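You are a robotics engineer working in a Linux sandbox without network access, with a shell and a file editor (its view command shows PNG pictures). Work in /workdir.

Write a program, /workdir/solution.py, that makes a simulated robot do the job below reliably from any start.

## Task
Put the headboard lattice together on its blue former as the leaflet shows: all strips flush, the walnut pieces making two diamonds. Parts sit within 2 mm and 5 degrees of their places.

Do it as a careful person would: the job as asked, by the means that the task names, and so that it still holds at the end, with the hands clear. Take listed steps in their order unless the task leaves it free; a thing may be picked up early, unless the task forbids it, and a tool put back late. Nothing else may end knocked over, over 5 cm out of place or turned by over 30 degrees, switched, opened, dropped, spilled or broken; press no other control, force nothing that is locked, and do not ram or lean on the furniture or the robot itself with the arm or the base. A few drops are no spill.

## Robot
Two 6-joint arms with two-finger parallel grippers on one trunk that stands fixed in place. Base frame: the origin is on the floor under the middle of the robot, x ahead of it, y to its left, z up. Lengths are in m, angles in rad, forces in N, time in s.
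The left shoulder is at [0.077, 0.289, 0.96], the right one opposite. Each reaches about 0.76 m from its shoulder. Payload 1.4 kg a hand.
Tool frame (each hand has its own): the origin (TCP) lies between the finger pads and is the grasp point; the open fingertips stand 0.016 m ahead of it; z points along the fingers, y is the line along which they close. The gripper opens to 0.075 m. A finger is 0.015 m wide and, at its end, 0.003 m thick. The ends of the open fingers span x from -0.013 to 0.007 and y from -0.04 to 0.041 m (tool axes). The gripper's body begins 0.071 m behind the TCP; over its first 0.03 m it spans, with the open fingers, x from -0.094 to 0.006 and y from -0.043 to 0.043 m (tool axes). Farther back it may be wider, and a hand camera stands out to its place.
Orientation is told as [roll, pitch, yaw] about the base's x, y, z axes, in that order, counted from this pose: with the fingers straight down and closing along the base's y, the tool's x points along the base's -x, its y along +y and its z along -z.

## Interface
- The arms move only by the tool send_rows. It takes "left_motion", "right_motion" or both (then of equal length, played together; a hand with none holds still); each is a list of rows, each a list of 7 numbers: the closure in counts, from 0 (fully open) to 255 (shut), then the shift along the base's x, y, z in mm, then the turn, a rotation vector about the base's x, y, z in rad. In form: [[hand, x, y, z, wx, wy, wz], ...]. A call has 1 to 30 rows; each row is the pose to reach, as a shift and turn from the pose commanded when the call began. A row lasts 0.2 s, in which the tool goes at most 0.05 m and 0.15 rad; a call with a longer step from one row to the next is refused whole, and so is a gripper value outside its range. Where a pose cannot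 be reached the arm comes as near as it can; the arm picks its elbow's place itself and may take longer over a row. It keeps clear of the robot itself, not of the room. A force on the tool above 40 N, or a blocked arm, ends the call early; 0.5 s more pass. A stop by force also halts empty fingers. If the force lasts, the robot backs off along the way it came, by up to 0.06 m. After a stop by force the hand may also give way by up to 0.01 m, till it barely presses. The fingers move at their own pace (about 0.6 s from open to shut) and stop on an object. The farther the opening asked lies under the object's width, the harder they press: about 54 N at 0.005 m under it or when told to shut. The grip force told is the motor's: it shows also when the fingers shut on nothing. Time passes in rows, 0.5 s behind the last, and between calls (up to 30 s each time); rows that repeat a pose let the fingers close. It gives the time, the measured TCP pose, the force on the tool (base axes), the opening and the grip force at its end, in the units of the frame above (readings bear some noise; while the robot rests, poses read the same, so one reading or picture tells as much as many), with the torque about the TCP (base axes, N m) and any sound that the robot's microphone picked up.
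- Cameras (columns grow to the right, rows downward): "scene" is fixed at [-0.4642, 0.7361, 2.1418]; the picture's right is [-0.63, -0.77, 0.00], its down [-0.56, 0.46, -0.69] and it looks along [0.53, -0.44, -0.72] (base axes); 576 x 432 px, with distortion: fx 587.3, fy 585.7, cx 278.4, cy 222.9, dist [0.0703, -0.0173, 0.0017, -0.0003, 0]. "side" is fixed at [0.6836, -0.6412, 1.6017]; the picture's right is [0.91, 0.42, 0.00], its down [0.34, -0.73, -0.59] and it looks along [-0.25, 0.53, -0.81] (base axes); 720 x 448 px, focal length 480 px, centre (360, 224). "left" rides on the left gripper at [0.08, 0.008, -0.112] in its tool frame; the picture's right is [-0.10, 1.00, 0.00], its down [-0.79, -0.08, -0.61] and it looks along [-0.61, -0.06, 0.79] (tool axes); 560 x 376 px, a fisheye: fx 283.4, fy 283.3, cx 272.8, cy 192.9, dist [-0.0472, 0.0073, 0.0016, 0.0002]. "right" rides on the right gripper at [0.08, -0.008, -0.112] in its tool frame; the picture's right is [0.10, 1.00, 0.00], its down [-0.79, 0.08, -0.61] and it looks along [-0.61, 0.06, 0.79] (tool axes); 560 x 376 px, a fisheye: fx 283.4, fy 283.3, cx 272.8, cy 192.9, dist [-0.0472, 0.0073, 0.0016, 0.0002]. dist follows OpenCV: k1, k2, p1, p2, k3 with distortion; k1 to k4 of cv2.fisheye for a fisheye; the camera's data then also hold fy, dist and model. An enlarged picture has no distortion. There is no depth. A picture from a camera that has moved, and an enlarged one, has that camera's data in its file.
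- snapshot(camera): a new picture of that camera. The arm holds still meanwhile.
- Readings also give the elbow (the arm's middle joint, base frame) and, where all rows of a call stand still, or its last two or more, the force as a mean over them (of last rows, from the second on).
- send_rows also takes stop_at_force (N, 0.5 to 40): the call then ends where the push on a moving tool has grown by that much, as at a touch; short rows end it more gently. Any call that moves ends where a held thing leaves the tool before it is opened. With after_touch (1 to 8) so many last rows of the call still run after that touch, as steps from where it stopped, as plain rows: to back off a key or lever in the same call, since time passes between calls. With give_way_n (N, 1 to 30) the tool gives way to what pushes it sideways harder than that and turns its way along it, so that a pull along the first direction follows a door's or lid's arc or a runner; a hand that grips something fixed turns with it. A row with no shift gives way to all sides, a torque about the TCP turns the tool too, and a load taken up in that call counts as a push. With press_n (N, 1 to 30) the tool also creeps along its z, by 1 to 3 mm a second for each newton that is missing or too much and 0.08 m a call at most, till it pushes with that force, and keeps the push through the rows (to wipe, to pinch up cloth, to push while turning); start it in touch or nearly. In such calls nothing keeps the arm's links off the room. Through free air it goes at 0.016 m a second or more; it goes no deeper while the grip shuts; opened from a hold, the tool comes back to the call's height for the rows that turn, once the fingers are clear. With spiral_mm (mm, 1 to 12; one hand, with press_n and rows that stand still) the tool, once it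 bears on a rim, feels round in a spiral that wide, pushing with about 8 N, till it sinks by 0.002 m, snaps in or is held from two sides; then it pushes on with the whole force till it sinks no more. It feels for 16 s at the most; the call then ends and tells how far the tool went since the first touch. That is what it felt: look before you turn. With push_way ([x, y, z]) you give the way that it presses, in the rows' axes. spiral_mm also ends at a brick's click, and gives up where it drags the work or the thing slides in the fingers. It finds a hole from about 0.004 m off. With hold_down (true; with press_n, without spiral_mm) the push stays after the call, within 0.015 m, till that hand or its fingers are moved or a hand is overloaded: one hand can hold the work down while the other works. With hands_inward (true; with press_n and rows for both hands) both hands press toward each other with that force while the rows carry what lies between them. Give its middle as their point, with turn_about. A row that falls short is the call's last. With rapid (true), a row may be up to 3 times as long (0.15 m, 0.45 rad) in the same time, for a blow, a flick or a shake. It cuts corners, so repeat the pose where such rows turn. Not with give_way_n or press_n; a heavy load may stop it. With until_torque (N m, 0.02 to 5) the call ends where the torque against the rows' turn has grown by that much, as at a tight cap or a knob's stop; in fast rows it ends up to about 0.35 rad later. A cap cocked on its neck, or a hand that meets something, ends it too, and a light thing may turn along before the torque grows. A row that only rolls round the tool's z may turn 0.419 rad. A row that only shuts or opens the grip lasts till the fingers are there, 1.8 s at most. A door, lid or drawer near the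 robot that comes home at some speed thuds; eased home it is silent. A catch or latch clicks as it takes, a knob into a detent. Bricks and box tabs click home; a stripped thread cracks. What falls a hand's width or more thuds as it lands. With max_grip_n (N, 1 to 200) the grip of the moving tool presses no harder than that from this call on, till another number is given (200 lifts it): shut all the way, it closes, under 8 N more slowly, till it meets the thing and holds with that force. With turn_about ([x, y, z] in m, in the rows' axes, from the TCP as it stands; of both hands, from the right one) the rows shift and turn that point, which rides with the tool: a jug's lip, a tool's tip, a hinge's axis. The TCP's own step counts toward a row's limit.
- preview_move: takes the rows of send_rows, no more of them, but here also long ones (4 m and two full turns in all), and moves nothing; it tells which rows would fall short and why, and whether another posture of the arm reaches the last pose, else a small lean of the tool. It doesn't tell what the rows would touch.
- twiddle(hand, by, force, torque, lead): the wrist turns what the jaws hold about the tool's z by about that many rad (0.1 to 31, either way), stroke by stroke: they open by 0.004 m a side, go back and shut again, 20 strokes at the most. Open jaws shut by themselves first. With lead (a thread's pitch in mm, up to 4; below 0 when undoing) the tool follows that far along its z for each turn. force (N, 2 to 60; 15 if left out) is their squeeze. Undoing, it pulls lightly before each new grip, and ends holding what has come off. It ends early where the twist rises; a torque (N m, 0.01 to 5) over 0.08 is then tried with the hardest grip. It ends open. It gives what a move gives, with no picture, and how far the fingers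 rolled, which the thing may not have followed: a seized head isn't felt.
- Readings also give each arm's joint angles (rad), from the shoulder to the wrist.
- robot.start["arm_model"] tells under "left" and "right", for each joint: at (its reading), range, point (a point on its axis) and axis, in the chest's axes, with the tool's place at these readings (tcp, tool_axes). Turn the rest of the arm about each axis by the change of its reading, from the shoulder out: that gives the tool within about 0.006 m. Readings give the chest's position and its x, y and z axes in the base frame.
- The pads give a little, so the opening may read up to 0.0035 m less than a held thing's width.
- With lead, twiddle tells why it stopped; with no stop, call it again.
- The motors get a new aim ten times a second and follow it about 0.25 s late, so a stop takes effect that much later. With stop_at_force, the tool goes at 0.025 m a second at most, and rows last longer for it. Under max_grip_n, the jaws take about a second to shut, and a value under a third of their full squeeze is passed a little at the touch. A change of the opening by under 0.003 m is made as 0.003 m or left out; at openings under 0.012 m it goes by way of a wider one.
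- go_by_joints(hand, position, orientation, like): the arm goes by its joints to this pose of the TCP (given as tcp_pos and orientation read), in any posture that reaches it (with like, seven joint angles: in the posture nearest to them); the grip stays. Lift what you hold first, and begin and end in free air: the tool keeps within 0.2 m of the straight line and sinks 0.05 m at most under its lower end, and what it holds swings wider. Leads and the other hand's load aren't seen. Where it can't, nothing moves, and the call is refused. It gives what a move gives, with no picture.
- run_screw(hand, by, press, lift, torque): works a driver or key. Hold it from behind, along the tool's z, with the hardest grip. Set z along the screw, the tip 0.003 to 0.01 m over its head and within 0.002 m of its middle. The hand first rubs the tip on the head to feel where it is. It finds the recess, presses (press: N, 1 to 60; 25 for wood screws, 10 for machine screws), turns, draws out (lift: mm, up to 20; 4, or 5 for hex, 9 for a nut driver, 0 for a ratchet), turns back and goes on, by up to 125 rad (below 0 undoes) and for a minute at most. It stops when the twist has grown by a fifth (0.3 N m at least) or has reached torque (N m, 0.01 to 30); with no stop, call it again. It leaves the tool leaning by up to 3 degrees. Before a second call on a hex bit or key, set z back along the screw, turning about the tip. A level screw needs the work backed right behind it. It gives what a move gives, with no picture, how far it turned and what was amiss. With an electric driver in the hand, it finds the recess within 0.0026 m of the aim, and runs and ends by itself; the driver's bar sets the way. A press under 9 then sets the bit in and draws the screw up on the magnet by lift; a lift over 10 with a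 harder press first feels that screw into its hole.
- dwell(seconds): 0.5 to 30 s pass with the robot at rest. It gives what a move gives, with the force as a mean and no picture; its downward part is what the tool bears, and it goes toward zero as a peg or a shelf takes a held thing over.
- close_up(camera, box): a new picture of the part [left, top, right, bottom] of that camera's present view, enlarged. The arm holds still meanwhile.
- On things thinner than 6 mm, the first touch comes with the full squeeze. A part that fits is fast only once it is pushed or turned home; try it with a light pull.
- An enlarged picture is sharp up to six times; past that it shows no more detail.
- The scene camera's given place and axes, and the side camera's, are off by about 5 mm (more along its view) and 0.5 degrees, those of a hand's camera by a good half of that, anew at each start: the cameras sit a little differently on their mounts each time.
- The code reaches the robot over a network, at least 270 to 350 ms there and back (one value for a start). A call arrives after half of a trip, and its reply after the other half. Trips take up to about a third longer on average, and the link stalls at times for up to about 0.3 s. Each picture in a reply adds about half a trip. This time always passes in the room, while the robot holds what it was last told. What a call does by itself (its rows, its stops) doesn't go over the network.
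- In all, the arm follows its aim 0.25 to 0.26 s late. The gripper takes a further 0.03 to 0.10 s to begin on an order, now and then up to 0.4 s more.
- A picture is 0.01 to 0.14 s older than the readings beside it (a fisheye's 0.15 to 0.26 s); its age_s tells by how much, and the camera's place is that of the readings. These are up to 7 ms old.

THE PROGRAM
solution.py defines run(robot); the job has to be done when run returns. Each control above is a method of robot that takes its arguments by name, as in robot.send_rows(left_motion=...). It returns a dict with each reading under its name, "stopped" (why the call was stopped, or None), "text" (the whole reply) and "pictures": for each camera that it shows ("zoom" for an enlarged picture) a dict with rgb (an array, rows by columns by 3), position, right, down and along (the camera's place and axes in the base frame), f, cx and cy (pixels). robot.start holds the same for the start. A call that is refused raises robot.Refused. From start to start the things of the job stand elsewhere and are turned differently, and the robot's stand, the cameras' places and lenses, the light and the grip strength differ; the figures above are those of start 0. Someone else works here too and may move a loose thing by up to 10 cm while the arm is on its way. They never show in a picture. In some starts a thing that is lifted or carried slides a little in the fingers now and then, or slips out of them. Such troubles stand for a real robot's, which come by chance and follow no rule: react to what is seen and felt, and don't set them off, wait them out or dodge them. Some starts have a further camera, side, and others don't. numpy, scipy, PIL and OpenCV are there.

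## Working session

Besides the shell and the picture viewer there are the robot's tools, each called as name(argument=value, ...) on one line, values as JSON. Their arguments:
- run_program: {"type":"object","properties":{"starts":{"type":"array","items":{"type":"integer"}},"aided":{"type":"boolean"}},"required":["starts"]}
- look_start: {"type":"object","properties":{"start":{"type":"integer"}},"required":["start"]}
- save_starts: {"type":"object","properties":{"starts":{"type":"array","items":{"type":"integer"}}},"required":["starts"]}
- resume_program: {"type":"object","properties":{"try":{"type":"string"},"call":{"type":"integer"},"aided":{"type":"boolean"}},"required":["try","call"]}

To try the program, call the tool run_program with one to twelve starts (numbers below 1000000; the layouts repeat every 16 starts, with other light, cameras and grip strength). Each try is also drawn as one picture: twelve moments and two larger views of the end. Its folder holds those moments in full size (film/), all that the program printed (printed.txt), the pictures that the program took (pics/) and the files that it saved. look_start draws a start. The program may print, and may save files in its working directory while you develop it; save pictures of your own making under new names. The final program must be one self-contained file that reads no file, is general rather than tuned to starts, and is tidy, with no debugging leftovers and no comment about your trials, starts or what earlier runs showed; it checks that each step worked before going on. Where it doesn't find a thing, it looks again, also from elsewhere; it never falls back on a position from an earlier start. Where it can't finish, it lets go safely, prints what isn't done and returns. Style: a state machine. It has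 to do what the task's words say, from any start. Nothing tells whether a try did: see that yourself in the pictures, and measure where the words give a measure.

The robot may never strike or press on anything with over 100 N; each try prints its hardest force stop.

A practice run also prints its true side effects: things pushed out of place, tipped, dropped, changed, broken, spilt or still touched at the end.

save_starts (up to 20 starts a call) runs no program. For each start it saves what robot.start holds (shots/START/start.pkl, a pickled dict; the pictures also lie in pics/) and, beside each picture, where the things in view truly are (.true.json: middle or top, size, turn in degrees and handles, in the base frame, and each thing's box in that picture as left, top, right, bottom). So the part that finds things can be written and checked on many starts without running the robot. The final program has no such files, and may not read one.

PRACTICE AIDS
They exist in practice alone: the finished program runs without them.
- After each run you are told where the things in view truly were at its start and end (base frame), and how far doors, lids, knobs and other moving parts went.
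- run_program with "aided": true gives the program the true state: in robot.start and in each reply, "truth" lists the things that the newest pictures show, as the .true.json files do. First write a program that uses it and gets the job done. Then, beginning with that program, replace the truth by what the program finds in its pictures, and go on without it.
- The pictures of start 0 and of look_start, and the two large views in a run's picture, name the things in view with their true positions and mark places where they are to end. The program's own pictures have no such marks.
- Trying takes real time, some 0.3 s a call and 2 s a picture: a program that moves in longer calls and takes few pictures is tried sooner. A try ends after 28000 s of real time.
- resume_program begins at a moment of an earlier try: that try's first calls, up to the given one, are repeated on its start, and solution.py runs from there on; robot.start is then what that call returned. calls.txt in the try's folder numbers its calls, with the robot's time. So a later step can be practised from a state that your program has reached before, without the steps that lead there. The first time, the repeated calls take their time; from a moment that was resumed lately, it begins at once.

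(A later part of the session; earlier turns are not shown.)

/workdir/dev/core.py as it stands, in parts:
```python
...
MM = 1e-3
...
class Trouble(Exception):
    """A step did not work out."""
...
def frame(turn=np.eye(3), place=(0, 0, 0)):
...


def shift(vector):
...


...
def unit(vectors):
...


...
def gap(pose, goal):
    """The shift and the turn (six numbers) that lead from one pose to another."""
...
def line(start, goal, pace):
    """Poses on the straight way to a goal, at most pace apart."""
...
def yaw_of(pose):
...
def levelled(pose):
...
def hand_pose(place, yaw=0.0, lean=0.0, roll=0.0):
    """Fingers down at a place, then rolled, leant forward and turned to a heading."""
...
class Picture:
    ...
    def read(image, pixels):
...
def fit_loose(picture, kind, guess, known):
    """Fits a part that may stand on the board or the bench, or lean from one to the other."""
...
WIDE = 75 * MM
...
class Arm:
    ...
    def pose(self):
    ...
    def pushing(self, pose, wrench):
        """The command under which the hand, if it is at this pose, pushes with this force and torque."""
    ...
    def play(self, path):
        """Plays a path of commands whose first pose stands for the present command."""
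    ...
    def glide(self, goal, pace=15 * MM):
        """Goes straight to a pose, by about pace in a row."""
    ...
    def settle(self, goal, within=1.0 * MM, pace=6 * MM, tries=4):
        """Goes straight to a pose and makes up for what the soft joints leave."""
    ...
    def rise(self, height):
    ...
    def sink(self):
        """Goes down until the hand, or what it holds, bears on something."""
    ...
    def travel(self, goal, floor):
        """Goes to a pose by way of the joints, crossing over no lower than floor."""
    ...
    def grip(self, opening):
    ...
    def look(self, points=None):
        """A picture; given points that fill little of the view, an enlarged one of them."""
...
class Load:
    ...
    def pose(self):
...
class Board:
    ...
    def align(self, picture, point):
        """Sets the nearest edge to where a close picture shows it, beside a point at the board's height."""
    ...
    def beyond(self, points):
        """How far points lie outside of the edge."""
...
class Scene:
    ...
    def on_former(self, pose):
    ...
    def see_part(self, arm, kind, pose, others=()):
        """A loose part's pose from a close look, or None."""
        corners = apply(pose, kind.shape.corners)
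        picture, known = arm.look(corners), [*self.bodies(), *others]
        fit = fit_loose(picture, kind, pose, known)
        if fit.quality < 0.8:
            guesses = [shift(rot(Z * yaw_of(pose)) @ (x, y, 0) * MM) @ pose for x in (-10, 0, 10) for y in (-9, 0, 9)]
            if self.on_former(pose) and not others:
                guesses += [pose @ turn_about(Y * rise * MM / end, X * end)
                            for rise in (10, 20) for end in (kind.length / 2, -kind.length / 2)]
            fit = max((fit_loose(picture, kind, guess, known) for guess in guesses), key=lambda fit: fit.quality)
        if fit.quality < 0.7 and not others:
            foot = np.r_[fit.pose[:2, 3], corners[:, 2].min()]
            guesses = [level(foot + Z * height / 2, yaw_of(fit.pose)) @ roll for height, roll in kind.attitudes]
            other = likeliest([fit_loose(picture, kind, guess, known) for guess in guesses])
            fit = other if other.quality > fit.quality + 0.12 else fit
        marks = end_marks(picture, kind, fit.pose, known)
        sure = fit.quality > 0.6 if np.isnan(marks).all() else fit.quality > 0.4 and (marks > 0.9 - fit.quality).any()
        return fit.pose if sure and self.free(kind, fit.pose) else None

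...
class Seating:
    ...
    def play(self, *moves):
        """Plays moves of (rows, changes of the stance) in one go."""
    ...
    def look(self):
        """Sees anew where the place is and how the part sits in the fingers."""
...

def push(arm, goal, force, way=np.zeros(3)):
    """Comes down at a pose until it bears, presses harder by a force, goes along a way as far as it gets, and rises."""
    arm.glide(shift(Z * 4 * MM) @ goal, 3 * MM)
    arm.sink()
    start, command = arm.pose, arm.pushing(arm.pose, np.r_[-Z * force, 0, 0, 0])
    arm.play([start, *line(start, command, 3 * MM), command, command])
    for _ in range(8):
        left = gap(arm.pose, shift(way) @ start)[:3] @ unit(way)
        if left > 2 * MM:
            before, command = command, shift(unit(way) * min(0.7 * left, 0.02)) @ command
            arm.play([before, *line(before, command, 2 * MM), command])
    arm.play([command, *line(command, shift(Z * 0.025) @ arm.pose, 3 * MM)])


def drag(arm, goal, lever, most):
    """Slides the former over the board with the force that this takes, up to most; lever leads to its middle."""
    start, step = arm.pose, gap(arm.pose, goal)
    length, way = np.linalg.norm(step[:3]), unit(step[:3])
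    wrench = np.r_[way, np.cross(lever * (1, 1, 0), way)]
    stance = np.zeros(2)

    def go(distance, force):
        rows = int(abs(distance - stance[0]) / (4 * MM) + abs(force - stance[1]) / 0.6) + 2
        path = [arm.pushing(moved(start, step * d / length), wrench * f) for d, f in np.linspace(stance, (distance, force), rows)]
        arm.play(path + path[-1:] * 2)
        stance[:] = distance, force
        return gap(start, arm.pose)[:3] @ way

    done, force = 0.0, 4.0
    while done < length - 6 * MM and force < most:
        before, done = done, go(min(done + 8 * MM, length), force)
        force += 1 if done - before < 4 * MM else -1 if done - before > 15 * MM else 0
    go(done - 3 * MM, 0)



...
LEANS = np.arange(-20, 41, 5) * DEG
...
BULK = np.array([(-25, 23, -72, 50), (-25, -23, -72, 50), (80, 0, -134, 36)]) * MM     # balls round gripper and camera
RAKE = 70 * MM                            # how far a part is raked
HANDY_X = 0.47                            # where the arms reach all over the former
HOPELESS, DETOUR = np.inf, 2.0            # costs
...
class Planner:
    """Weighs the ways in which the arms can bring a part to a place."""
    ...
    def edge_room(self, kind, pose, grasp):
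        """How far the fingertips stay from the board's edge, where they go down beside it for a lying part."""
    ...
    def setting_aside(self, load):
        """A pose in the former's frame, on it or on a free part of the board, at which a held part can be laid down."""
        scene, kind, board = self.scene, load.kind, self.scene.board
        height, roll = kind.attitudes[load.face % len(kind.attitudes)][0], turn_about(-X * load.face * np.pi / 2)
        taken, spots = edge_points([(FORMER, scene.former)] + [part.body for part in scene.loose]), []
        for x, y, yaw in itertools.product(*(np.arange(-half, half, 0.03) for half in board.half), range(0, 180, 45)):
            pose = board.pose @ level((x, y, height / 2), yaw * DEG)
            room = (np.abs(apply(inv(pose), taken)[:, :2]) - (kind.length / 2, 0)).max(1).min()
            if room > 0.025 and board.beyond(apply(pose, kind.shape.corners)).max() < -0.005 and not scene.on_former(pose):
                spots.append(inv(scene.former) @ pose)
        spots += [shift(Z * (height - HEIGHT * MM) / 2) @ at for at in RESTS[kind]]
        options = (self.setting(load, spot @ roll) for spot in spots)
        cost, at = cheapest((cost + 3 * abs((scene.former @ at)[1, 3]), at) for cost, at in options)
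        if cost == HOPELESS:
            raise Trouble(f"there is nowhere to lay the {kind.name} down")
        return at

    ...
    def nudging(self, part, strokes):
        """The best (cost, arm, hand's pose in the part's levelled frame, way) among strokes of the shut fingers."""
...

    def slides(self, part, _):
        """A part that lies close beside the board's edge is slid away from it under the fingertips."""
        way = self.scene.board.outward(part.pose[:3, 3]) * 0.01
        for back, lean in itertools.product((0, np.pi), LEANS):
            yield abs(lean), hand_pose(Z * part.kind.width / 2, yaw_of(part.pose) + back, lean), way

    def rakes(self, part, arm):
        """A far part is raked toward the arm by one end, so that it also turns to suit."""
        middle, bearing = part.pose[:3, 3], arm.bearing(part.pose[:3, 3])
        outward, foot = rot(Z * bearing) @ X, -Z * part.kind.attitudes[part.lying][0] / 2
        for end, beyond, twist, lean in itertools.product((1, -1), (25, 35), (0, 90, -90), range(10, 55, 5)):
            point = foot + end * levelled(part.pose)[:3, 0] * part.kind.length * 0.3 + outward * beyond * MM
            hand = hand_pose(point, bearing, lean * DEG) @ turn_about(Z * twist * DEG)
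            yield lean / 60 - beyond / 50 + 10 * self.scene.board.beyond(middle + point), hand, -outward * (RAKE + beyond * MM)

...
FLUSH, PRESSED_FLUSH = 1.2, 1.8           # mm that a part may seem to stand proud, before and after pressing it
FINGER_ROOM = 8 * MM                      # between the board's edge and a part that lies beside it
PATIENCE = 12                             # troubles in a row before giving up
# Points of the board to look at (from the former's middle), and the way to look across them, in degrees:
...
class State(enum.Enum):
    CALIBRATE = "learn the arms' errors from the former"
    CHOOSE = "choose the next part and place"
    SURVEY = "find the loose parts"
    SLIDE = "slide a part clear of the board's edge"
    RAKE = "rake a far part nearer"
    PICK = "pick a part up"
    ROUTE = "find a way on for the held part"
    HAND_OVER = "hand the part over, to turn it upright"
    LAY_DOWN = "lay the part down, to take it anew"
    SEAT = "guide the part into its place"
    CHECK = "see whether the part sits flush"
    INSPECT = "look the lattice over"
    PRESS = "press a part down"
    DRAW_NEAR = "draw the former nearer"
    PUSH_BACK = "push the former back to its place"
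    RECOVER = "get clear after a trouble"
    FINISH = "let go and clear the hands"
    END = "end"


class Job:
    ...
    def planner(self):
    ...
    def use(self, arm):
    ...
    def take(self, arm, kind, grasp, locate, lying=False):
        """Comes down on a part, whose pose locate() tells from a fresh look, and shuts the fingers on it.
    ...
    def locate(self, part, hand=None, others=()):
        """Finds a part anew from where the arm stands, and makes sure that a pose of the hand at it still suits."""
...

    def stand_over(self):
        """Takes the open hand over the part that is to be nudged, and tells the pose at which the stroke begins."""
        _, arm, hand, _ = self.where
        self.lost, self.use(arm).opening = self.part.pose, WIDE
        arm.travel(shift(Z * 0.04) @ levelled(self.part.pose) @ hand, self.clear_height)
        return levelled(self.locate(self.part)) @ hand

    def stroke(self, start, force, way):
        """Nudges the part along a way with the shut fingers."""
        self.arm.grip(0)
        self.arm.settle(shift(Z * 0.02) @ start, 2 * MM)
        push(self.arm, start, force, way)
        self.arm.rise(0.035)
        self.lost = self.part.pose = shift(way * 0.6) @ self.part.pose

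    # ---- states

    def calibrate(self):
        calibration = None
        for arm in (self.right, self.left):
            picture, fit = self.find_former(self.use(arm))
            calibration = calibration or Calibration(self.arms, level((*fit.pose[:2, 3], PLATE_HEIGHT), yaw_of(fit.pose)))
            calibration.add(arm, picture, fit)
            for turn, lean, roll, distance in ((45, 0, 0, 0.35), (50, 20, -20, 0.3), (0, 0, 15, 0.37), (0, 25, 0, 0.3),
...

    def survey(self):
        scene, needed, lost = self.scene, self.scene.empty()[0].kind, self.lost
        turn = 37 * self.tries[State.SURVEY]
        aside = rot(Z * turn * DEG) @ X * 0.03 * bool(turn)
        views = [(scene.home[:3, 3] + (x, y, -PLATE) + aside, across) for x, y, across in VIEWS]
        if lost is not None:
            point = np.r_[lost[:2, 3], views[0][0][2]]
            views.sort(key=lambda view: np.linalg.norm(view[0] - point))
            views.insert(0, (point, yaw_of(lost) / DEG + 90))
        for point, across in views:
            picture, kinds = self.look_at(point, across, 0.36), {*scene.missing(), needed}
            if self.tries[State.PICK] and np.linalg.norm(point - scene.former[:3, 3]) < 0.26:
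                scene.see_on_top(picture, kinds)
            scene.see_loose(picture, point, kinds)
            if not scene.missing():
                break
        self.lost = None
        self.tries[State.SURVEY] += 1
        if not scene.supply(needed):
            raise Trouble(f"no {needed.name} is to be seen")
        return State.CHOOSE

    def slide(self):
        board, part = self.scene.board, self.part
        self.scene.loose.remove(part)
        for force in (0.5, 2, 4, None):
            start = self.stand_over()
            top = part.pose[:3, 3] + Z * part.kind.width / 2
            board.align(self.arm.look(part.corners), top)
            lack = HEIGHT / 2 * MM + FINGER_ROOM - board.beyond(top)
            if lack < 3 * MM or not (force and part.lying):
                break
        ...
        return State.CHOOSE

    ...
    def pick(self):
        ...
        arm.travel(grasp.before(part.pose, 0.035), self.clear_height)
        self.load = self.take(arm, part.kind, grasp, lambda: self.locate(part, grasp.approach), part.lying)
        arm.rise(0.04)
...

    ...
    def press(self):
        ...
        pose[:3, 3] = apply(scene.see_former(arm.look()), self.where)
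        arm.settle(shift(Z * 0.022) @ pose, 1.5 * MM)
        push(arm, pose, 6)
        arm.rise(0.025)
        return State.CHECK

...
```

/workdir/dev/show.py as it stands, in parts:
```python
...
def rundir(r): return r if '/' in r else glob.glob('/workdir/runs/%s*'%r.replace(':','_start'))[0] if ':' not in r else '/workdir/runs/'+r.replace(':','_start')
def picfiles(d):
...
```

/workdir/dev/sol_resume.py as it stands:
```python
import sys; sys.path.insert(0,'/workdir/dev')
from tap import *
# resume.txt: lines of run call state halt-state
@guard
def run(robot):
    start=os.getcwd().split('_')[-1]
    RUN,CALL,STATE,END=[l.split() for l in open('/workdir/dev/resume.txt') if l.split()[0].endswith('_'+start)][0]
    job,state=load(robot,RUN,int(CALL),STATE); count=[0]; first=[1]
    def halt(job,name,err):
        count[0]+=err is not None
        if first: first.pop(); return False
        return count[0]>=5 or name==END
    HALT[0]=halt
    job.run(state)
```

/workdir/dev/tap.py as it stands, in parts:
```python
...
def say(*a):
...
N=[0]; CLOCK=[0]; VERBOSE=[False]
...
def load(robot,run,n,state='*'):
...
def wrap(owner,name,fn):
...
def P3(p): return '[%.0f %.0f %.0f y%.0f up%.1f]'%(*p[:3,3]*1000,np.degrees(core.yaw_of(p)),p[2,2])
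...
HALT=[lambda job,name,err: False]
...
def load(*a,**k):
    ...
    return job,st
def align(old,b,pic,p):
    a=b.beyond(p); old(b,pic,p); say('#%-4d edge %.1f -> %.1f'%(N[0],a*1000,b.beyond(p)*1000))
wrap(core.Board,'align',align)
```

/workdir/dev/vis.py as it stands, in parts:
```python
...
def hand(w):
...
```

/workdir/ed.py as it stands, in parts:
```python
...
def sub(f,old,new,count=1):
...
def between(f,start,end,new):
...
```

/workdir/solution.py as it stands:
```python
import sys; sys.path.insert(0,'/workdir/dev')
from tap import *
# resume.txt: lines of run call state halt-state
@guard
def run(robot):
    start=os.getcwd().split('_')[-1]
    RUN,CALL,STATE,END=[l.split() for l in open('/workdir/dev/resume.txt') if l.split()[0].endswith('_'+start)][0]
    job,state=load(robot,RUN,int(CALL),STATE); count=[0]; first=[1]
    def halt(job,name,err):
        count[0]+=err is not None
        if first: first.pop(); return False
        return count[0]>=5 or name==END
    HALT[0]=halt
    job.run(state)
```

View /workdir/v/a.png

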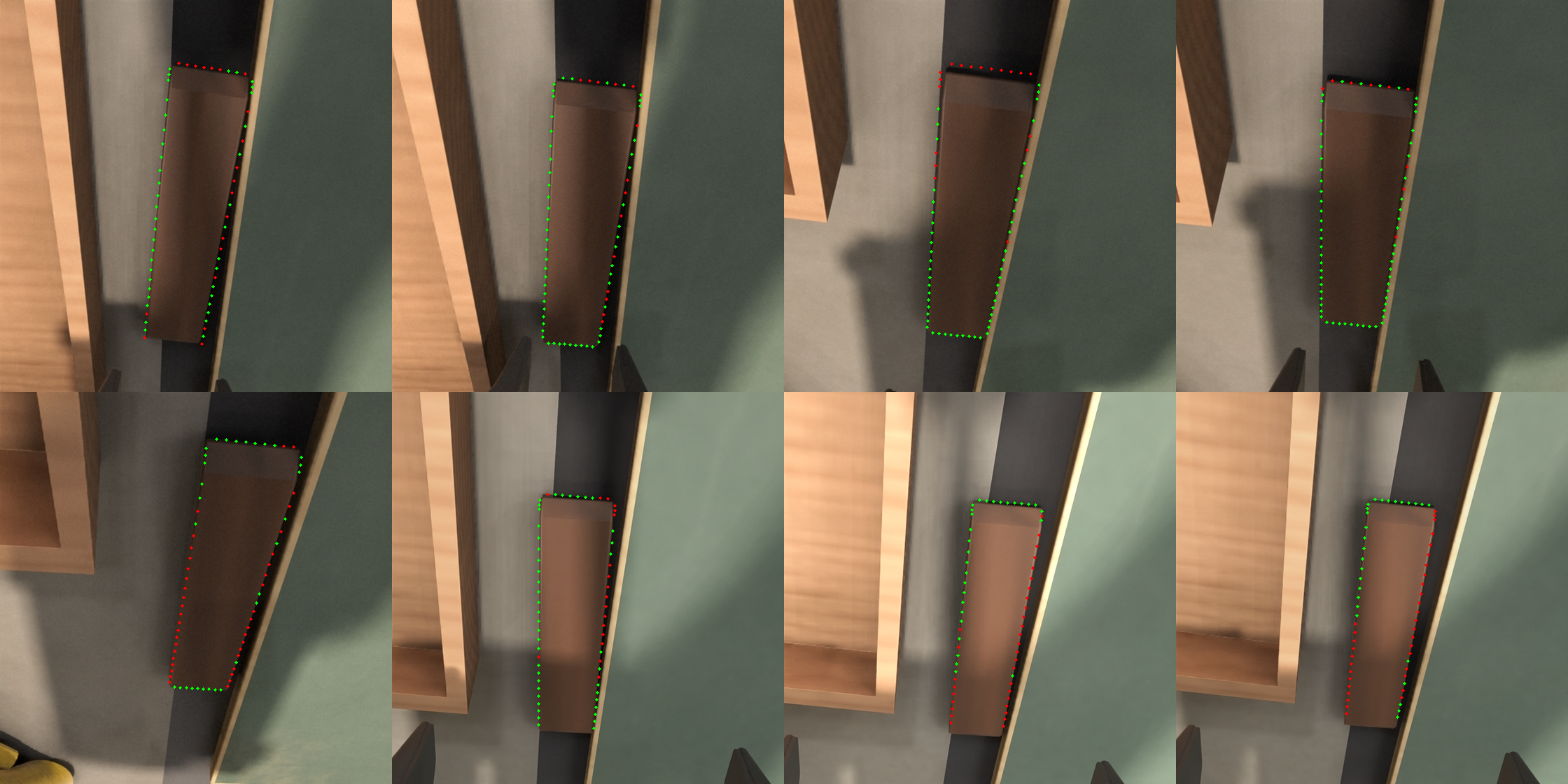

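```bash
cd /workdir && cp -r src src_v7 && cat > /tmp/e.py <<'EOF'
from ed import *
sub('f_scene','''            fit = max((fit_loose(picture, kind, guess, known) for guess in guesses), key=lambda fit: fit.quality)
''','''            fit = max((fit_loose(picture, kind, guess, known) for guess in guesses),
                      key=lambda fit: fit.quality - 15 * max(0, abs(fit.pose[2, 3] - pose[2, 3]) - 6 * MM))
''')
between('h_plan','    def slides(self','    def rakes(self','''    def slides(self, part, _):
        """A part that lies close beside the board's edge is pushed by one end, along the edge and away from it."""
        board, middle = self.scene.board, part.pose[:3, 3]
        outward, foot = board.outward(middle), -Z * part.kind.width / 2
        if board.beyond(part.corners).min() > -4 * MM:
            for end, back, lean in itertools.product((1, -1), (0, np.pi), LEANS):
                point = end * levelled(part.pose)[:3, 0] * (part.kind.length / 2 + 15 * MM)
                way = -unit(point) * SLIDE
                way += outward * (SLID_OUT - board.beyond(middle) - (point + way) @ outward)
                yield abs(lean) + 20 * way @ outward, hand_pose(foot + point, yaw_of(part.pose) + back, lean), way

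''')
sub('h_plan','''RAKE = 70 * MM                            # how far a part is raked
''','''RAKE, SLIDE = 70 * MM, 26 * MM            # how far a part is raked nearer, and slid along the board's edge
SLID_OUT = 27 * MM                        # how far from that edge the fingertips end
''')
between('g_seat','def push(arm','def drag(arm','''def push(arm, goal, force, way=np.zeros(3)):
    """Comes down at a pose until it bears, presses harder by a force, goes along a way as far as it gets, and rises."""
    arm.settle(shift(Z * 0.02) @ goal, 1.5 * MM)
    arm.glide(shift(Z * 4 * MM) @ goal, 3 * MM)
    arm.sink()
    start, command = arm.pose, arm.pushing(arm.pose, np.r_[-Z * force, 0, 0, 0])
    arm.play([start, *line(start, command, 3 * MM), command, command])
    for _ in range(10):
        left = gap(arm.pose, shift(way) @ goal)[:3] * (1, 1, 0)
        if left @ unit(way) > 3 * MM:
            before, command = command, shift(left * min(0.6, 0.015 / np.linalg.norm(left))) @ command
            arm.play([before, *line(before, command, 2 * MM), command])
    arm.play([command, *line(command, arm.pose, 3 * MM)])
    arm.rise(0.045)


''')
sub('i_job','''FINGER_ROOM = 8 * MM                      # between the board's edge and a part that lies beside it
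''','')
sub('i_job','''    SLIDE = "slide a part clear of the board's edge"
    RAKE = "rake a far part nearer"
''','''    GAUGE = "see how near a part lies to the board's edge"
    NUDGE = "push a part to where the fingers get at it"
''')
between('i_job','    def stand_over(self','    # ---- states','''    def stand_over(self, hand):
        """Takes the chosen part off the list of loose ones, and finds it anew from a pose of the hand."""
        self.scene.loose.remove(self.part)
        self.lost = self.part.pose
        self.arm.travel(hand, self.clear_height)

''')
between('i_job','''        if cost == HOPELESS:
            self.part = min(parts''','    def survey(self','''        may_nudge = self.tries[State.NUDGE, len(scene.filled)] < 4
        if cost == HOPELESS:
            self.part = min(parts, key=lambda part: part.pose[0, 3])
            self.where = planner.nudging(self.part, planner.rakes)
            if self.where and may_nudge and not scene.on_former(self.part.pose):
                return State.NUDGE
            scene.loose = [part for part in scene.loose if part not in parts]
            raise Trouble(f"no {places[0].kind.name} can be brought to its place")
        room = planner.edge_room(self.part.kind, self.part.pose, self.grasp)
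        if room < -1 * MM and self.part.gauged and may_nudge:
            self.where = planner.nudging(self.part, planner.slides)
            if self.where:
                return State.NUDGE
        self.use(arm)
        return State.GAUGE if room < 14 * MM and not self.part.gauged else State.PICK

''')
between('i_job','    def slide(self','        self.load = self.take(arm, part.kind, grasp, lambda: self.locate(part, grasp.approach)','''    def gauge(self):
        part = self.part
        self.stand_over(self.grasp.before(part.pose, 0.04), WIDE)
        top = self.locate(part)[:3, 3] + Z * part.kind.width / 2
        self.scene.board.align(self.arm.look(part.corners), top)
        part.gauged, self.lost = True, None
        self.scene.loose.append(part)
        return State.CHOOSE

    def nudge(self):
        part, (_, arm, hand, way) = self.part, self.where
        self.tries[State.NUDGE, len(self.scene.filled)] += 1
        self.use(arm)
        self.stand_over(shift(Z * 0.045) @ levelled(part.pose) @ frame(hand[:3, :3]), WIDE)
        start = levelled(self.locate(part)) @ hand
        arm.grip(0)
        push(arm, start, 0, way)
        self.lost = shift(way * 0.6) @ part.pose
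        return State.CHOOSE

    def pick(self):
        arm, part, grasp = self.arm, self.part, self.grasp
        self.tries[State.PICK] += 1
        self.shunned.append(part.pose @ grasp.approach)
        self.stand_over(grasp.before(part.pose, 0.035), grasp.opening)
''')
sub('i_job','''    def stand_over(self, hand):
        """Takes the chosen part off the list of loose ones, and finds it anew from a pose of the hand."""
        self.scene.loose.remove(self.part)
        self.lost = self.part.pose
''','''    def stand_over(self, hand, opening):
        """Brings the hand over the chosen part, which counts as lost until it is held or seen again."""
        self.scene.loose.remove(self.part)
        self.lost, self.arm.opening = self.part.pose, opening
''')
sub('i_job','''        arm.settle(shift(Z * 0.022) @ pose, 1.5 * MM)
        push(arm, pose, 6)
        arm.rise(0.025)
''','''        push(arm, pose, 6)
''')
EOF
PYTHONPATH=. python /tmp/e.py && ./build.sh && grep -n "slide\|rake\|stand_over\|stroke\|SLIDE\|RAKE" dev/tap.py dev/sumr.py dev/core.py; sed -n 48,120p dev/tap.py; sed -n 55,62p src/a_geom.py
```

```text
dev/sumr.py:6:    print('%d(L%d)'%(st,st%16),'FIN' if c('FINISH') else 'HALT','t'+t[-1],'TB' if 'Traceback' in T else '',*['%s%d'%(k[:4].lower(),c(k)) for k in('SEAT','SURVEY','HAND_OVER','LAY_DOWN','INSPECT','PRESS','SLIDE','STOP') if c(k)],repr(open(d+'/printed.txt').read().count('Not done')))
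dev/core.py:1346:RAKE, SLIDE = 70 * MM, 26 * MM            # how far a part is raked nearer, and slid along the board's edge
dev/core.py:1570:    def nudging(self, part, strokes):
dev/core.py:1571:        """The best (cost, arm, hand's pose in the part's levelled frame, way) among strokes of the shut fingers."""
dev/core.py:1575:            for cost, hand, way in strokes(part, arm):
dev/core.py:1584:    def slides(self, part, _):
dev/core.py:1591:                way = -unit(point) * SLIDE
dev/core.py:1595:    def rakes(self, part, arm):
dev/core.py:1596:        """A far part is raked toward the arm by one end, so that it also turns to suit."""
dev/core.py:1602:            yield lean / 60 - beyond / 50 + 10 * self.scene.board.beyond(middle + point), hand, -outward * (RAKE + beyond * MM)
dev/core.py:1631:        """The best (cost, place, arm, grasp) for holding a part that is in place while the former slides."""
dev/core.py:1795:    def stand_over(self, hand, opening):
dev/core.py:1865:            self.where = planner.nudging(self.part, planner.rakes)
dev/core.py:1872:            self.where = planner.nudging(self.part, planner.slides)
dev/core.py:1902:        self.stand_over(self.grasp.before(part.pose, 0.04), WIDE)
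dev/core.py:1913:        self.stand_over(shift(Z * 0.045) @ levelled(part.pose) @ frame(hand[:3, :3]), WIDE)
dev/core.py:1924:        self.stand_over(grasp.before(part.pose, 0.035), grasp.opening)
def objects():
    o={k:getattr(core,k) for k in ('LONG','SHORT','DIAGONAL','FORMER')}
    o.update({k+'.shape':getattr(core,k).shape for k in ('LONG','SHORT','DIAGONAL')}); o.update({'P%d'%i:p for i,p in enumerate(core.PLACES)}); return o
def save(job,state):
    ids={id(v):k for k,v in objects().items()}
    class P(pickle.Pickler):
        def persistent_id(self,o): return 'robot' if isinstance(o,Tap) else ids.get(id(o))
    for a in job.arms: a.readings.pop('pictures',None)
    os.makedirs('st',exist_ok=True)
    with open('st/%d_%s.pkl'%(N[0],state),'wb') as f: P(f).dump(job.__dict__)
def load(robot,run,n,state='*'):
    path=sorted(glob.glob('/workdir/runs/%s/st/%d_%s.pkl'%(run,n,state)),key=os.path.getmtime)[0]; o=objects()
    class U(pickle.Unpickler):
        def find_class(self,m,n):
            if (m,n)==('core','State'): return lambda v: next((s for s in core.State if s.value==v),v)
            return super().find_class(m,n)
        def persistent_load(self,k): return robot if k=='robot' else o[k]
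    job=core.Job.__new__(core.Job); job.__dict__.update(U(open(path,'rb')).load()); N[0]=n
    return job,core.State[path.split('/')[-1].split('_',1)[1][:-4].upper()]
def wrap(owner,name,fn):
    old=getattr(owner,name); setattr(owner,name,lambda *a,**k: fn(old,*a,**k))
def P3(p): return '[%.0f %.0f %.0f y%.0f up%.1f]'%(*p[:3,3]*1000,np.degrees(core.yaw_of(p)),p[2,2])
def six(A,B):
    D=inv(A)@B; return ' '.join('%.1f'%v for v in D[:3,3]*1000)+' | '+' '.join('%.1f'%v for v in np.degrees(core.rotvec(D[:3,:3])))
def find(old,picture,kind,*a):
    v=VERBOSE[0]; VERBOSE[0]=False; t=time.process_time(); r=old(picture,kind,*a); VERBOSE[0]=v
    say('#%d'%N[0],' found',kind.name,'%.1fs'%(time.process_time()-t),*[P3(f.pose)+'%.2f'%f.quality for f in r]); return r
wrap(core,'find_parts',find)
HALT=[lambda job,name,err: False]
def state(name):
    def fn(old,job):
        save(job,name); t=time.process_time()
        if HALT[0](job,name,None): raise Halt
        if name not in('choose','route'): say('#%d'%N[0],name.upper(),job.arm.side,'t%.0f'%CLOCK[0],*([job.place.name[4:-17]] if name in('seat','lay_down') else []))
        try: r=old(job)
        except (core.Trouble,job.robot.Refused) as e:
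            say('#%d'%N[0],'TROUBLE in',name,':',e)
            if HALT[0](job,name,e): save(job,'recover'); raise Halt
            raise
        if name=='choose' and r.name=='PICK':
            g=job.grasp.approach; say('#%d'%N[0],'CHOOSE %.1fs'%(time.process_time()-t),job.part.kind.name,P3(job.part.pose),'along %.0f dir'%(g[0,3]*1000),np.round(g[:3,2]*10)/10)
        if name in('calibrate','draw_near','push_back'): say('  former',P3(job.scene.former))
        return r
    wrap(core.Job,name,fn)
for s in core.State:
    if s.name!='END': state(s.name.lower())
def fm(v): return 'x%5.1f A%5.1f %5.1f B%5.1f %5.1f r%5.1f'%tuple(v[:6])
def play(old,s,*m):
    try: old(s,*m)
    finally:
        a=s.arm; R=(s.place@s.mirror)[:3,:3]
        say('#%-4d play '%N[0],fm(s.stance_at(a.pose)),' f %4.1f %4.1f %4.1f'%tuple(R.T@np.array(a.readings.get(a.side+'_mean force',(0,0,0)))))
wrap(core.Seating,'play',play)
def look(old,s):
    p,h=s.place,s.load.hold; old(s)
    say('#%-4d look '%N[0],fm(s.stance_at(s.arm.pose)),' q %.2f %.2f'%(LAST[-3].quality,LAST[-2].quality),'dF',gap(p,s.place)[:3]/MM,'dH',six(h,s.load.hold))
wrap(core.Seating,'look',look)
def see_place(old,sc,pic,F,place,w):
    r=old(sc,pic,F,place,w)
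    if w>1 or r is not None and r.max()>core.FLUSH: say('#%-4d place'%N[0],place.name[4:-17],r,'q %.2f %.2f'%(LAST[-2].quality,LAST[-1].quality)); return r
wrap(core.Scene,'see_place',see_place)
def see_part(old,sc,arm,kind,pose,*a):
    del LAST[:]; r=old(sc,arm,kind,pose,*a); b=max(LAST,key=lambda f:f.quality); say('#%-4d part  q %.2f'%(N[0],b.quality),six(pose,b.pose if r is None else r),'' if r is not None else 'REJECTED'); return r
wrap(core.Scene,'see_part',see_part)
def take(old,job,arm,kind,grasp,*a):
    l=old(job,arm,kind,grasp,*a); say('#%-4d took  w %.1f'%(N[0],arm.reading('gripper_width')*1000),six(grasp.hold,l.hold)); return l
wrap(core.Job,'take',take)
_load=load
def load(*a,**k):
    job,st=_load(*a,**k); job.__dict__.setdefault('doubtful',set())
    for p in job.scene.loose: p.credit=p.quality+0.15*(p.kind is core.LONG)
    return job,st
_load2=load


def unit(vectors):
    return vectors / (np.linalg.norm(vectors, axis=-1, keepdims=True) + 1e-12)


def angle_about(axis, start, end):
    """The turn about an axis that brings one direction toward another."""
```

```bash
cd /workdir && python - <<'EOF'
s=open('dev/tap.py').read()
s=s.replace("LAST[-1].quality)); return r\nwrap(core.Scene,'see_place'","LAST[-1].quality))\n    return r\nwrap(core.Scene,'see_place'")
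s+='''
def align(old,b,pic,p):
    a=b.beyond(p); old(b,pic,p); say('#%-4d edge  %.1f -> %.1f'%(N[0],a*1000,b.beyond(p)*1000))
wrap(core.Board,'align',align)
def aplay(old,arm,path):
    old(arm,path)
    if PUSH: say('#%-4d   push'%N[0],core.gap(PUSH[0],arm.pose)[:3]*1000)
PUSH=[]
wrap(core.Arm,'play',aplay)
def push(old,arm,goal,force,way=np.zeros(3)):
    say('#%-4d push'%N[0],arm.side,P3(goal),'way',way*1000); PUSH.append(goal)
    try: old(arm,goal,force,way)
    finally: PUSH.pop()
wrap(core,'push',push)
'''
open('dev/tap.py','w').write(s)
EOF
sed -i "s/'SLIDE','STOP'/'GAUGE','NUDGE','STOP'/" dev/sumr.py; sed -n 120,135p dev/tap.py; cp dev/sol_resume.py solution.py
```

```text
    return job,st
_load2=load
def load(robot,run,n,state='*'):
    job,st=_load2(robot,run,n,state)
    if not hasattr(job.scene,'board'):
        b=job.scene.board=core.Board(job.scene.home)
        b.outline=core.apply(job.scene.home,[(x,y,0) for x in(-.229,.104) for y in(-.361,.396)])[:,:2].astype(np.float32)
        b.pose=job.scene.home@core.shift((-.0625,.0175,-core.PLATE)); b.half=np.array([.1685,.3805])
    return job,st
def align(old,b,pic,p):
    a=b.beyond(p); old(b,pic,p); say('#%-4d edge %.1f -> %.1f'%(N[0],a*1000,b.beyond(p)*1000))
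wrap(core.Board,'align',align)

def align(old,b,pic,p):
    a=b.beyond(p); old(b,pic,p); say('#%-4d edge  %.1f -> %.1f'%(N[0],a*1000,b.beyond(p)*1000))
wrap(core.Board,'align',align)
```

resume_program(try="042_start49", call=509)

```text
start 49: the program ran to its end; ended at 1645 s after 169 calls; force stops 1, the hardest at 40 N; side effects: la board is still touched; picture: runs/046_start49/film.png
truly, at the start (base frame, m): long lattice strip middle [0.4, 0.0, 0.749], turned -90.0 degrees; long lattice strip middle [0.441, 0.0, 0.749], turned -90.0 degrees; long lattice strip middle [0.482, 0.0, 0.749], turned -90.0 degrees; short lattice strip middle [0.55, 0.216, 0.749], turned -90.0 degrees; short lattice strip middle [0.55, 0.256, 0.749], turned -90.0 degrees; short lattice strip middle [0.55, 0.296, 0.749], turned -90.0 degrees; short lattice strip middle [0.55, 0.336, 0.749], turned -90.0 degrees; short lattice strip middle [0.55, 0.376, 0.749], turned -90.0 degrees; walnut diagonal middle [0.427, -0.294, 0.749], turned -89.0 degrees; walnut diagonal middle [0.616, -0.344, 0.749], turned 9.0 degrees; walnut diagonal middle [0.49, -0.296, 0.749], turned 0.0 degrees; walnut diagonal middle [0.384, -0.258, 0.749], turned -83.0 degrees; walnut diagonal middle [0.497, -0.373, 0.734], turned -4.0 degrees; walnut diagonal middle [0.448, -0.199, 0.749], turned -9.0 degrees; walnut diagonal middle [0.689, -0.225, 0.749], turned 171.0 degrees; walnut diagonal middle [0.695, -0.296, 0.749], turned 6.0 degrees
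truly, at the end (base frame, m): long lattice strip middle [0.54, 0.012, 0.774], turned -89.0 degrees; long lattice strip middle [0.4, 0.01, 0.774], turned -89.0 degrees; long lattice strip middle [0.47, 0.011, 0.774], turned -89.0 degrees; short lattice strip middle [0.469, 0.081, 0.774], turned -89.0 degrees; short lattice strip middle [0.47, 0.011, 0.774], turned -89.0 degrees; short lattice strip middle [0.471, -0.059, 0.774], turned -89.0 degrees; short lattice strip middle [0.472, -0.129, 0.774], turned -89.0 degrees; short lattice strip middle [0.468, 0.151, 0.774], turned -89.0 degrees; walnut diagonal middle [0.435, -0.025, 0.774], turned 46.0 degrees; walnut diagonal middle [0.433, 0.115, 0.774], turned 46.0 degrees; walnut diagonal middle [0.436, -0.095, 0.774], turned -44.0 degrees; walnut diagonal middle [0.506, -0.094, 0.774], turned 46.0 degrees; walnut diagonal middle [0.432, -0.371, 0.734], turned -1.0 degrees; walnut diagonal middle [0.434, 0.046, 0.774], turned -44.0 degrees; walnut diagonal middle [0.505, -0.024, 0.774], turned 135.0 degrees; walnut diagonal middle [0.504, 0.047, 0.774], turned 46.0 degrees
Could not pick a part up: the walnut piece is not in the fingers
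Could not pick a part up: the right arm was stopped: stopped in row 7 (right hand): the force on the tool passed its limit at 40 N (the readings are from after the stop); the commanded pose is now the measured one
Could not pick a part up: the walnut piece is not in the fingers
Could not pick a part up: the walnut piece is not in the fingers
```

```bash
cd /workdir && python - <<'EOF'
s=open('dev/tap.py').read()
i=s.index("def align(old,b,pic,p):"); j=s.index("def align(old,b,pic,p):",i+5)
open('dev/tap.py','w').write(s[:i]+s[j:])
EOF
grep -v "edge  " runs/046_start49/out.txt | cut -c1-170 | head -120
```

```text
#510 GAUGE right t1222
#512  part  q 0.72 -0.5 0.1 1.0 | 0.1 1.8 -3.2 
#513  edge 15.7 -> 11.5
#513 NUDGE right t1226
#515  part  q 0.77 -1.1 2.2 0.5 | -0.2 -0.0 2.9 
#516  push right [556 -369 734 y177 up-1.0] way [-25.8 -12.1  -0. ]
#525    push [ 1.4  0.2 -4.3]
#526    push [ 0.5 -2.3 -3.8]
#527    push [-4.4 -5.4 -3.6]
#528    push [-16.1  -9.6  -3.2]
#529    push [-21.  -12.4  -3.7]
#530    push [-24.1 -13.5  -3.4]
#531    push [-23.7 -13.5  -3.2]
#532 SURVEY right t1268
#534  found walnut piece 0.8s [482 -360 747 y1 up1.0]0.55
#536  found walnut piece 0.8s [478 -366 739 y-5 up-0.0]0.75
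#536 GAUGE right t1280
#538  part  q 0.67 3.9 0.7 -1.2 | 0.2 -0.3 -0.8 
#539  edge 12.6 -> 12.5
#539 NUDGE right t1289
#541  part  q 0.76 -2.2 1.0 0.5 | 0.2 -0.1 1.2 
#542  push right [536 -372 734 y175 up-1.0] way [-25.7  -9.5  -0. ]
#548    push [-0.2  0.3 -4.3]
#549    push [-1.4 -1.7 -3.8]
#550    push [-10.6  -6.1  -4. ]
#551    push [-20.3  -8.1  -4. ]
#552    push [-23.6  -9.8  -4. ]
#553    push [-23.1  -9.2  -3.8]
#554 SURVEY right t1325
#556  found walnut piece 0.8s [463 -360 746 y1 up1.0]0.54
#558  found walnut piece 0.8s [464 -368 733 y-4 up0.0]0.73
#558 GAUGE right t1336
#560  part  q 0.70 -5.0 -2.6 -0.4 | -0.6 0.0 -3.4 
#561  edge 12.0 -> 12.5
#561 NUDGE right t1344
#563  part  q 0.76 2.9 -1.2 0.9 | 0.2 -0.3 1.0 
#564  push right [519 -371 734 y176 up-1.0] way [-25.8 -10.   -0. ]
#570    push [-1.7  0.9 -5. ]
#571    push [-2.9 -1.3 -4.5]
#572    push [-9.6 -4.4 -4.5]
#573    push [-16.8  -8.3  -4.5]
#574    push [-21.3 -10.7  -4.2]
#575    push [-23.2 -11.5  -4.2]
#576    push [-21.9 -12.1  -4.1]
#577 SURVEY right t1382
#579  found walnut piece 0.8s [442 -384 742 y-0 up1.0]0.52 [441 -373 740 y-4 up0.0]0.52
#581  found walnut piece 0.9s [446 -366 737 y-5 up-0.0]0.65
#581 GAUGE right t1394
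#583  part  q 0.67 0.2 -1.5 -0.9 | 0.2 -0.6 -0.8 
#584  edge 11.4 -> 12.5
#584 NUDGE right t1403
#586  part  q 0.82 -1.8 2.2 -1.0 | -0.5 0.5 -0.3 
#587  push right [502 -372 733 y176 up-1.0] way [-25.8 -10.1  -0. ]
#594    push [-0.4  0.1 -4.3]
#595    push [-1.4 -2.1 -4. ]
#596    push [-2.5 -2.9 -3.2]
#597    push [-9.5 -6.2 -3.5]
#598    push [-16.6 -10.1  -3.4]
#599    push [-22.7 -12.8  -3.2]
#600    push [-21.9 -12.1  -3.4]
#601 SURVEY right t1444
#603  found walnut piece 0.9s [437 -367 735 y-3 up0.0]0.60
#603 GAUGE right t1449
#605  part  q 0.73 -4.8 -0.6 -1.2 | -0.6 0.6 -1.0 
#606  edge 11.8 -> 12.5
#606 CHOOSE 4.5s walnut piece [432 -368 736 y-4 up0.0] along 26 dir [ 0.1  1.  -0. ]
#606 PICK right t1460
#608  part  q 0.67 0.1 0.7 0.5 | 0.1 -0.3 -1.8 
#611  part  q 0.71 4.7 -0.7 0.8 | 0.4 0.1 0.8 
#615 TROUBLE in pick : the walnut piece is not in the fingers
#615 RECOVER right t1479
#617 SURVEY right t1483
#619  found walnut piece 0.8s [437 -367 735 y0 up0.0]0.60
#619 GAUGE right t1488
#621  part  q 0.85 -1.7 0.2 -0.5 | -1.2 3.0 0.4 
#622  edge 11.7 -> 12.5
#622 CHOOSE 4.9s walnut piece [435 -368 735 y-3 up-0.0] along 26 dir [ 0.6  0.8 -0. ]
#622 PICK right t1498
#624  part  q 0.83 0.4 0.2 1.3 | -0.2 -0.1 -0.3 
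#626  part  q 0.80 0.2 0.6 0.3 | 0.1 -0.1 -0.6 
#629 STOP stopped in row 7 (right hand): the force on the tool passed its limit at 40 N (the readings are from after the stop); the commanded pose is now the measured one
#629 TROUBLE in pick : the right arm was stopped: stopped in row 7 (right hand): the force on the tool passed its limit at 40 N (the readings are from after the stop); th
#629 RECOVER right t1515
#630 SURVEY right t1517
#632  found walnut piece 0.9s [437 -367 737 y1 up0.0]0.62
#632 GAUGE right t1522
#634  part  q 0.71 -4.2 -1.2 -0.3 | 0.2 3.2 -1.6 
#635  edge 11.1 -> 11.2
#635 CHOOSE 4.2s walnut piece [433 -367 738 y-3 up0.0] along 26 dir [-0.2  1.  -0. ]
#635 PICK right t1535
#637  part  q 0.73 3.9 7.1 -0.7 | 0.1 0.3 3.2 
#639  part  q 0.72 0.2 -0.5 0.8 | -0.1 -0.1 1.3 
#643 TROUBLE in pick : the walnut piece is not in the fingers
#643 RECOVER right t1554
#645 SURVEY right t1557
#647  found walnut piece 0.9s
#649  found walnut piece 0.8s [435 -365 739 y1 up0.0]0.84
#649 GAUGE right t1567
#651  part  q 0.74 -2.4 -1.1 -0.7 | 1.2 -0.0 -2.2 
#652  edge 9.4 -> 9.0
#652 CHOOSE 5.8s walnut piece [433 -365 740 y1 up0.0] along -26 dir [ 0.4  0.9 -0. ]
#652 PICK right t1577
#654  part  q 0.64 -2.2 3.9 -0.9 | -1.2 1.5 1.5 
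#656  part  q 0.74 -1.6 -1.3 1.6 | -0.5 -0.1 1.0 
#660 TROUBLE in pick : the walnut piece is not in the fingers
#660 RECOVER right t1598
#662 SURVEY right t1602
#664  found walnut piece 0.9s [436 -367 734 y1 up-0.0]0.45
#666  found walnut piece 0.7s [436 -365 737 y1 up-0.0]0.77
#666 GAUGE right t1612
#668  part  q 0.72 -3.1 -1.3 -0.8 | 1.2 -0.3 -1.4 
#669  edge 9.8 -> 9.0
#669 CHOOSE 6.5s walnut piece [433 -366 738 y1 up0.0] along -26 dir [ 0.  1. -0.]
#669 PICK right t1622
#671  part  q 0.71 0.2 -2.4 0.4 | 0.5 0.2 -3.2 
#674  part  q 0.75 -6.2 1.3 -0.1 | 0.0 0.6 0.9 
#678 TROUBLE in pick : the walnut piece is not in the fingers
```

```bash
cd /workdir && python dev/show.py 046:49 4 0.68 0 - 515 541 563 586 534 536 603 611; ls runs/046_start49/film
```

```text
00_1209s.png
01_1274s.png
02_1274s.png
03_1344s.png
04_1344s.png
05_1417s.png
06_1417s.png
07_1498s.png
08_1498s.png
09_1577s.png
10_1577s.png
11_1645s.png
```

View /workdir/v/a.png

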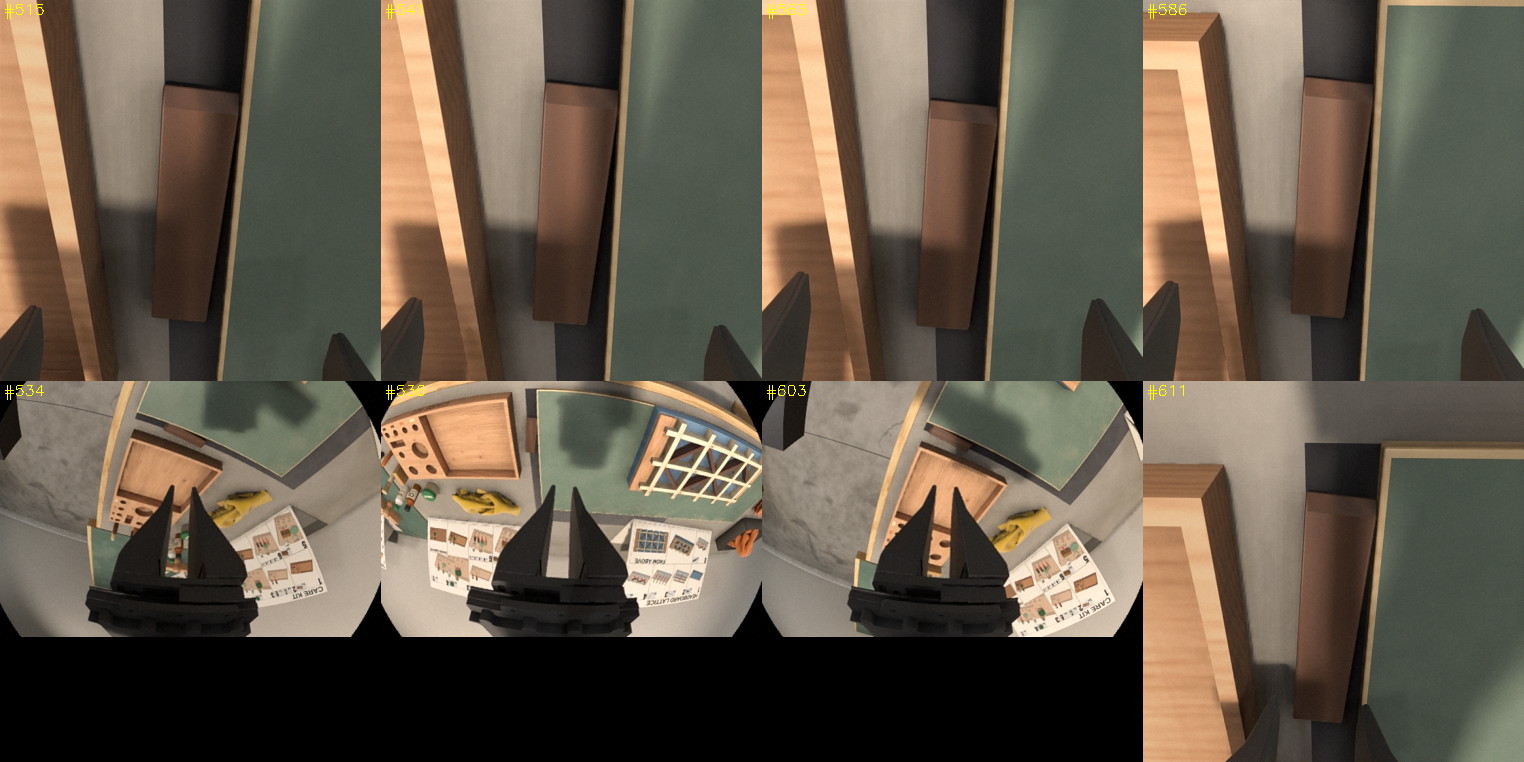

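```bash
cd /workdir && cat > dev/sol_exp.py <<'EOF'
import sys; sys.path.insert(0,'/workdir/dev')
from tap import *
import tap
@guard
def run(robot):
    job,state=load(robot,'042_start49',509,'choose')
    def aplay(old,arm,path):
        old(arm,path)
        if tap.PUSH: arm.robot.close_up(camera=arm.side,box=[190,60,390,260])
    wrap(core.Arm,'play',aplay)
    n=[0]
    orig=core.Planner.slides
    def slides(s,part,arm):
        for cost,hand,way in orig(s,part,arm):
            toward=hand[:3,0]@way>0
            if toward==(n[0]==0): yield cost,hand,way
    core.Planner.slides=slides
    def halt(job,name,err):
        if name=='survey': n[0]+=1
        return err is not None or name=='pick' or (name=='nudge' and n[0]>=2)
    HALT[0]=halt
    job.run(state)
EOF
cp dev/sol_exp.py solution.py
```

```text
(no output)
```

resume_program(try="042_start49", call=509)

```text
start 49: the program ran to its end; ended at 1271 s after 27 calls; force stops 0; side effects: none; picture: runs/047_start49/film.png
truly, at the start (base frame, m): long lattice strip middle [0.4, 0.0, 0.749], turned -90.0 degrees; long lattice strip middle [0.441, 0.0, 0.749], turned -90.0 degrees; long lattice strip middle [0.482, 0.0, 0.749], turned -90.0 degrees; short lattice strip middle [0.55, 0.216, 0.749], turned -90.0 degrees; short lattice strip middle [0.55, 0.256, 0.749], turned -90.0 degrees; short lattice strip middle [0.55, 0.296, 0.749], turned -90.0 degrees; short lattice strip middle [0.55, 0.336, 0.749], turned -90.0 degrees; short lattice strip middle [0.55, 0.376, 0.749], turned -90.0 degrees; walnut diagonal middle [0.427, -0.294, 0.749], turned -89.0 degrees; walnut diagonal middle [0.616, -0.344, 0.749], turned 9.0 degrees; walnut diagonal middle [0.49, -0.296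, 0.749], turned 0.0 degrees; walnut diagonal middle [0.384, -0.258, 0.749], turned -83.0 degrees; walnut diagonal middle [0.497, -0.373, 0.734], turned -4.0 degrees; walnut diagonal middle [0.448, -0.199, 0.749], turned -9.0 degrees; walnut diagonal middle [0.689, -0.225, 0.749], turned 171.0 degrees; walnut diagonal middle [0.695, -0.296, 0.749], turned 6.0 degrees
truly, at the end (base frame, m): long lattice strip middle [0.54, 0.012, 0.774], turned -89.0 degrees; long lattice strip middle [0.4, 0.01, 0.774], turned -89.0 degrees; long lattice strip middle [0.47, 0.011, 0.774], turned -89.0 degrees; short lattice strip middle [0.469, 0.081, 0.774], turned -89.0 degrees; short lattice strip middle [0.47, 0.011, 0.774], turned -89.0 degrees; short lattice strip middle [0.471, -0.059, 0.774], turned -89.0 degrees; short lattice strip middle [0.472, -0.129, 0.774], turned -89.0 degrees; short lattice strip middle [0.468, 0.151, 0.774], turned -89.0 degrees; walnut diagonal middle [0.435, -0.025, 0.774], turned 46.0 degrees; walnut diagonal middle [0.433, 0.115, 0.774], turned 46.0 degrees; walnut diagonal middle [0.436, -0.095, 0.774], turned -44.0 degrees; walnut diagonal middle [0.506, -0.094, 0.774], turned 46.0 degrees; walnut diagonal middle [0.478, -0.373, 0.734], turned -4.0 degrees; walnut diagonal middle [0.434, 0.046, 0.774], turned -44.0 degrees; walnut diagonal middle [0.505, -0.024, 0.774], turned 135.0 degrees; walnut diagonal middle [0.504, 0.047, 0.774], turned 46.0 degrees
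```

```bash
cd /workdir && cat runs/047_start49/out.txt | cut -c1-170; ls runs/047_start49/pics; python - <<'EOF'
import sys; sys.path.insert(0,'dev')
from show import *
print(sorted(picfiles(rundir('047:49'))))
EOF
```

```text
#510 GAUGE right t1222
#512  part  q 0.73 -0.7 1.7 1.2 | 0.8 1.7 -0.5 
#513  edge  15.5 -> 12.5
#513 NUDGE right t1226
#515  part  q 0.79 -0.7 0.8 0.2 | -0.7 0.1 0.1 
#516  push right [556 -369 734 y177 up-1.0] way [-25.8 -11.1  -0. ]
#522    push [ 0.8  0.7 -3.9]
#524    push [-0.2 -1.5 -3.6]
#526    push [-8.2 -5.9 -3.2]
#528    push [-18.8 -10.2  -3.7]
#530    push [-23.3 -11.3  -3.3]
#532    push [-23.8 -10.9  -3.5]
#534 SURVEY right t1265
#536  found walnut piece 0.8s [481 -358 748 y2 up1.0]0.59
#536 CHOOSE 3.4s walnut piece [481 -358 748 y2 up1.0] along 0 dir [ 0.1  0.  -1. ]
566_zoom.json
566_zoom.png
569_zoom.json
569_zoom.png
570_zoom.json
570_zoom.png
572_zoom.json
572_zoom.png
580_zoom.json
580_zoom.png
582_zoom.json
582_zoom.png
584_zoom.json
584_zoom.png
586_zoom.json
586_zoom.png
588_zoom.json
588_zoom.png
590_zoom.json
590_zoom.png
593_right.json
593_right.png
[512, 513, 515, 523, 525, 527, 529, 531, 533, 536]
```

```bash
cd /workdir && python dev/show.py 047:49 3 0.9 0 - 523 525 527 529 531 533
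```

```text
(no output)
```

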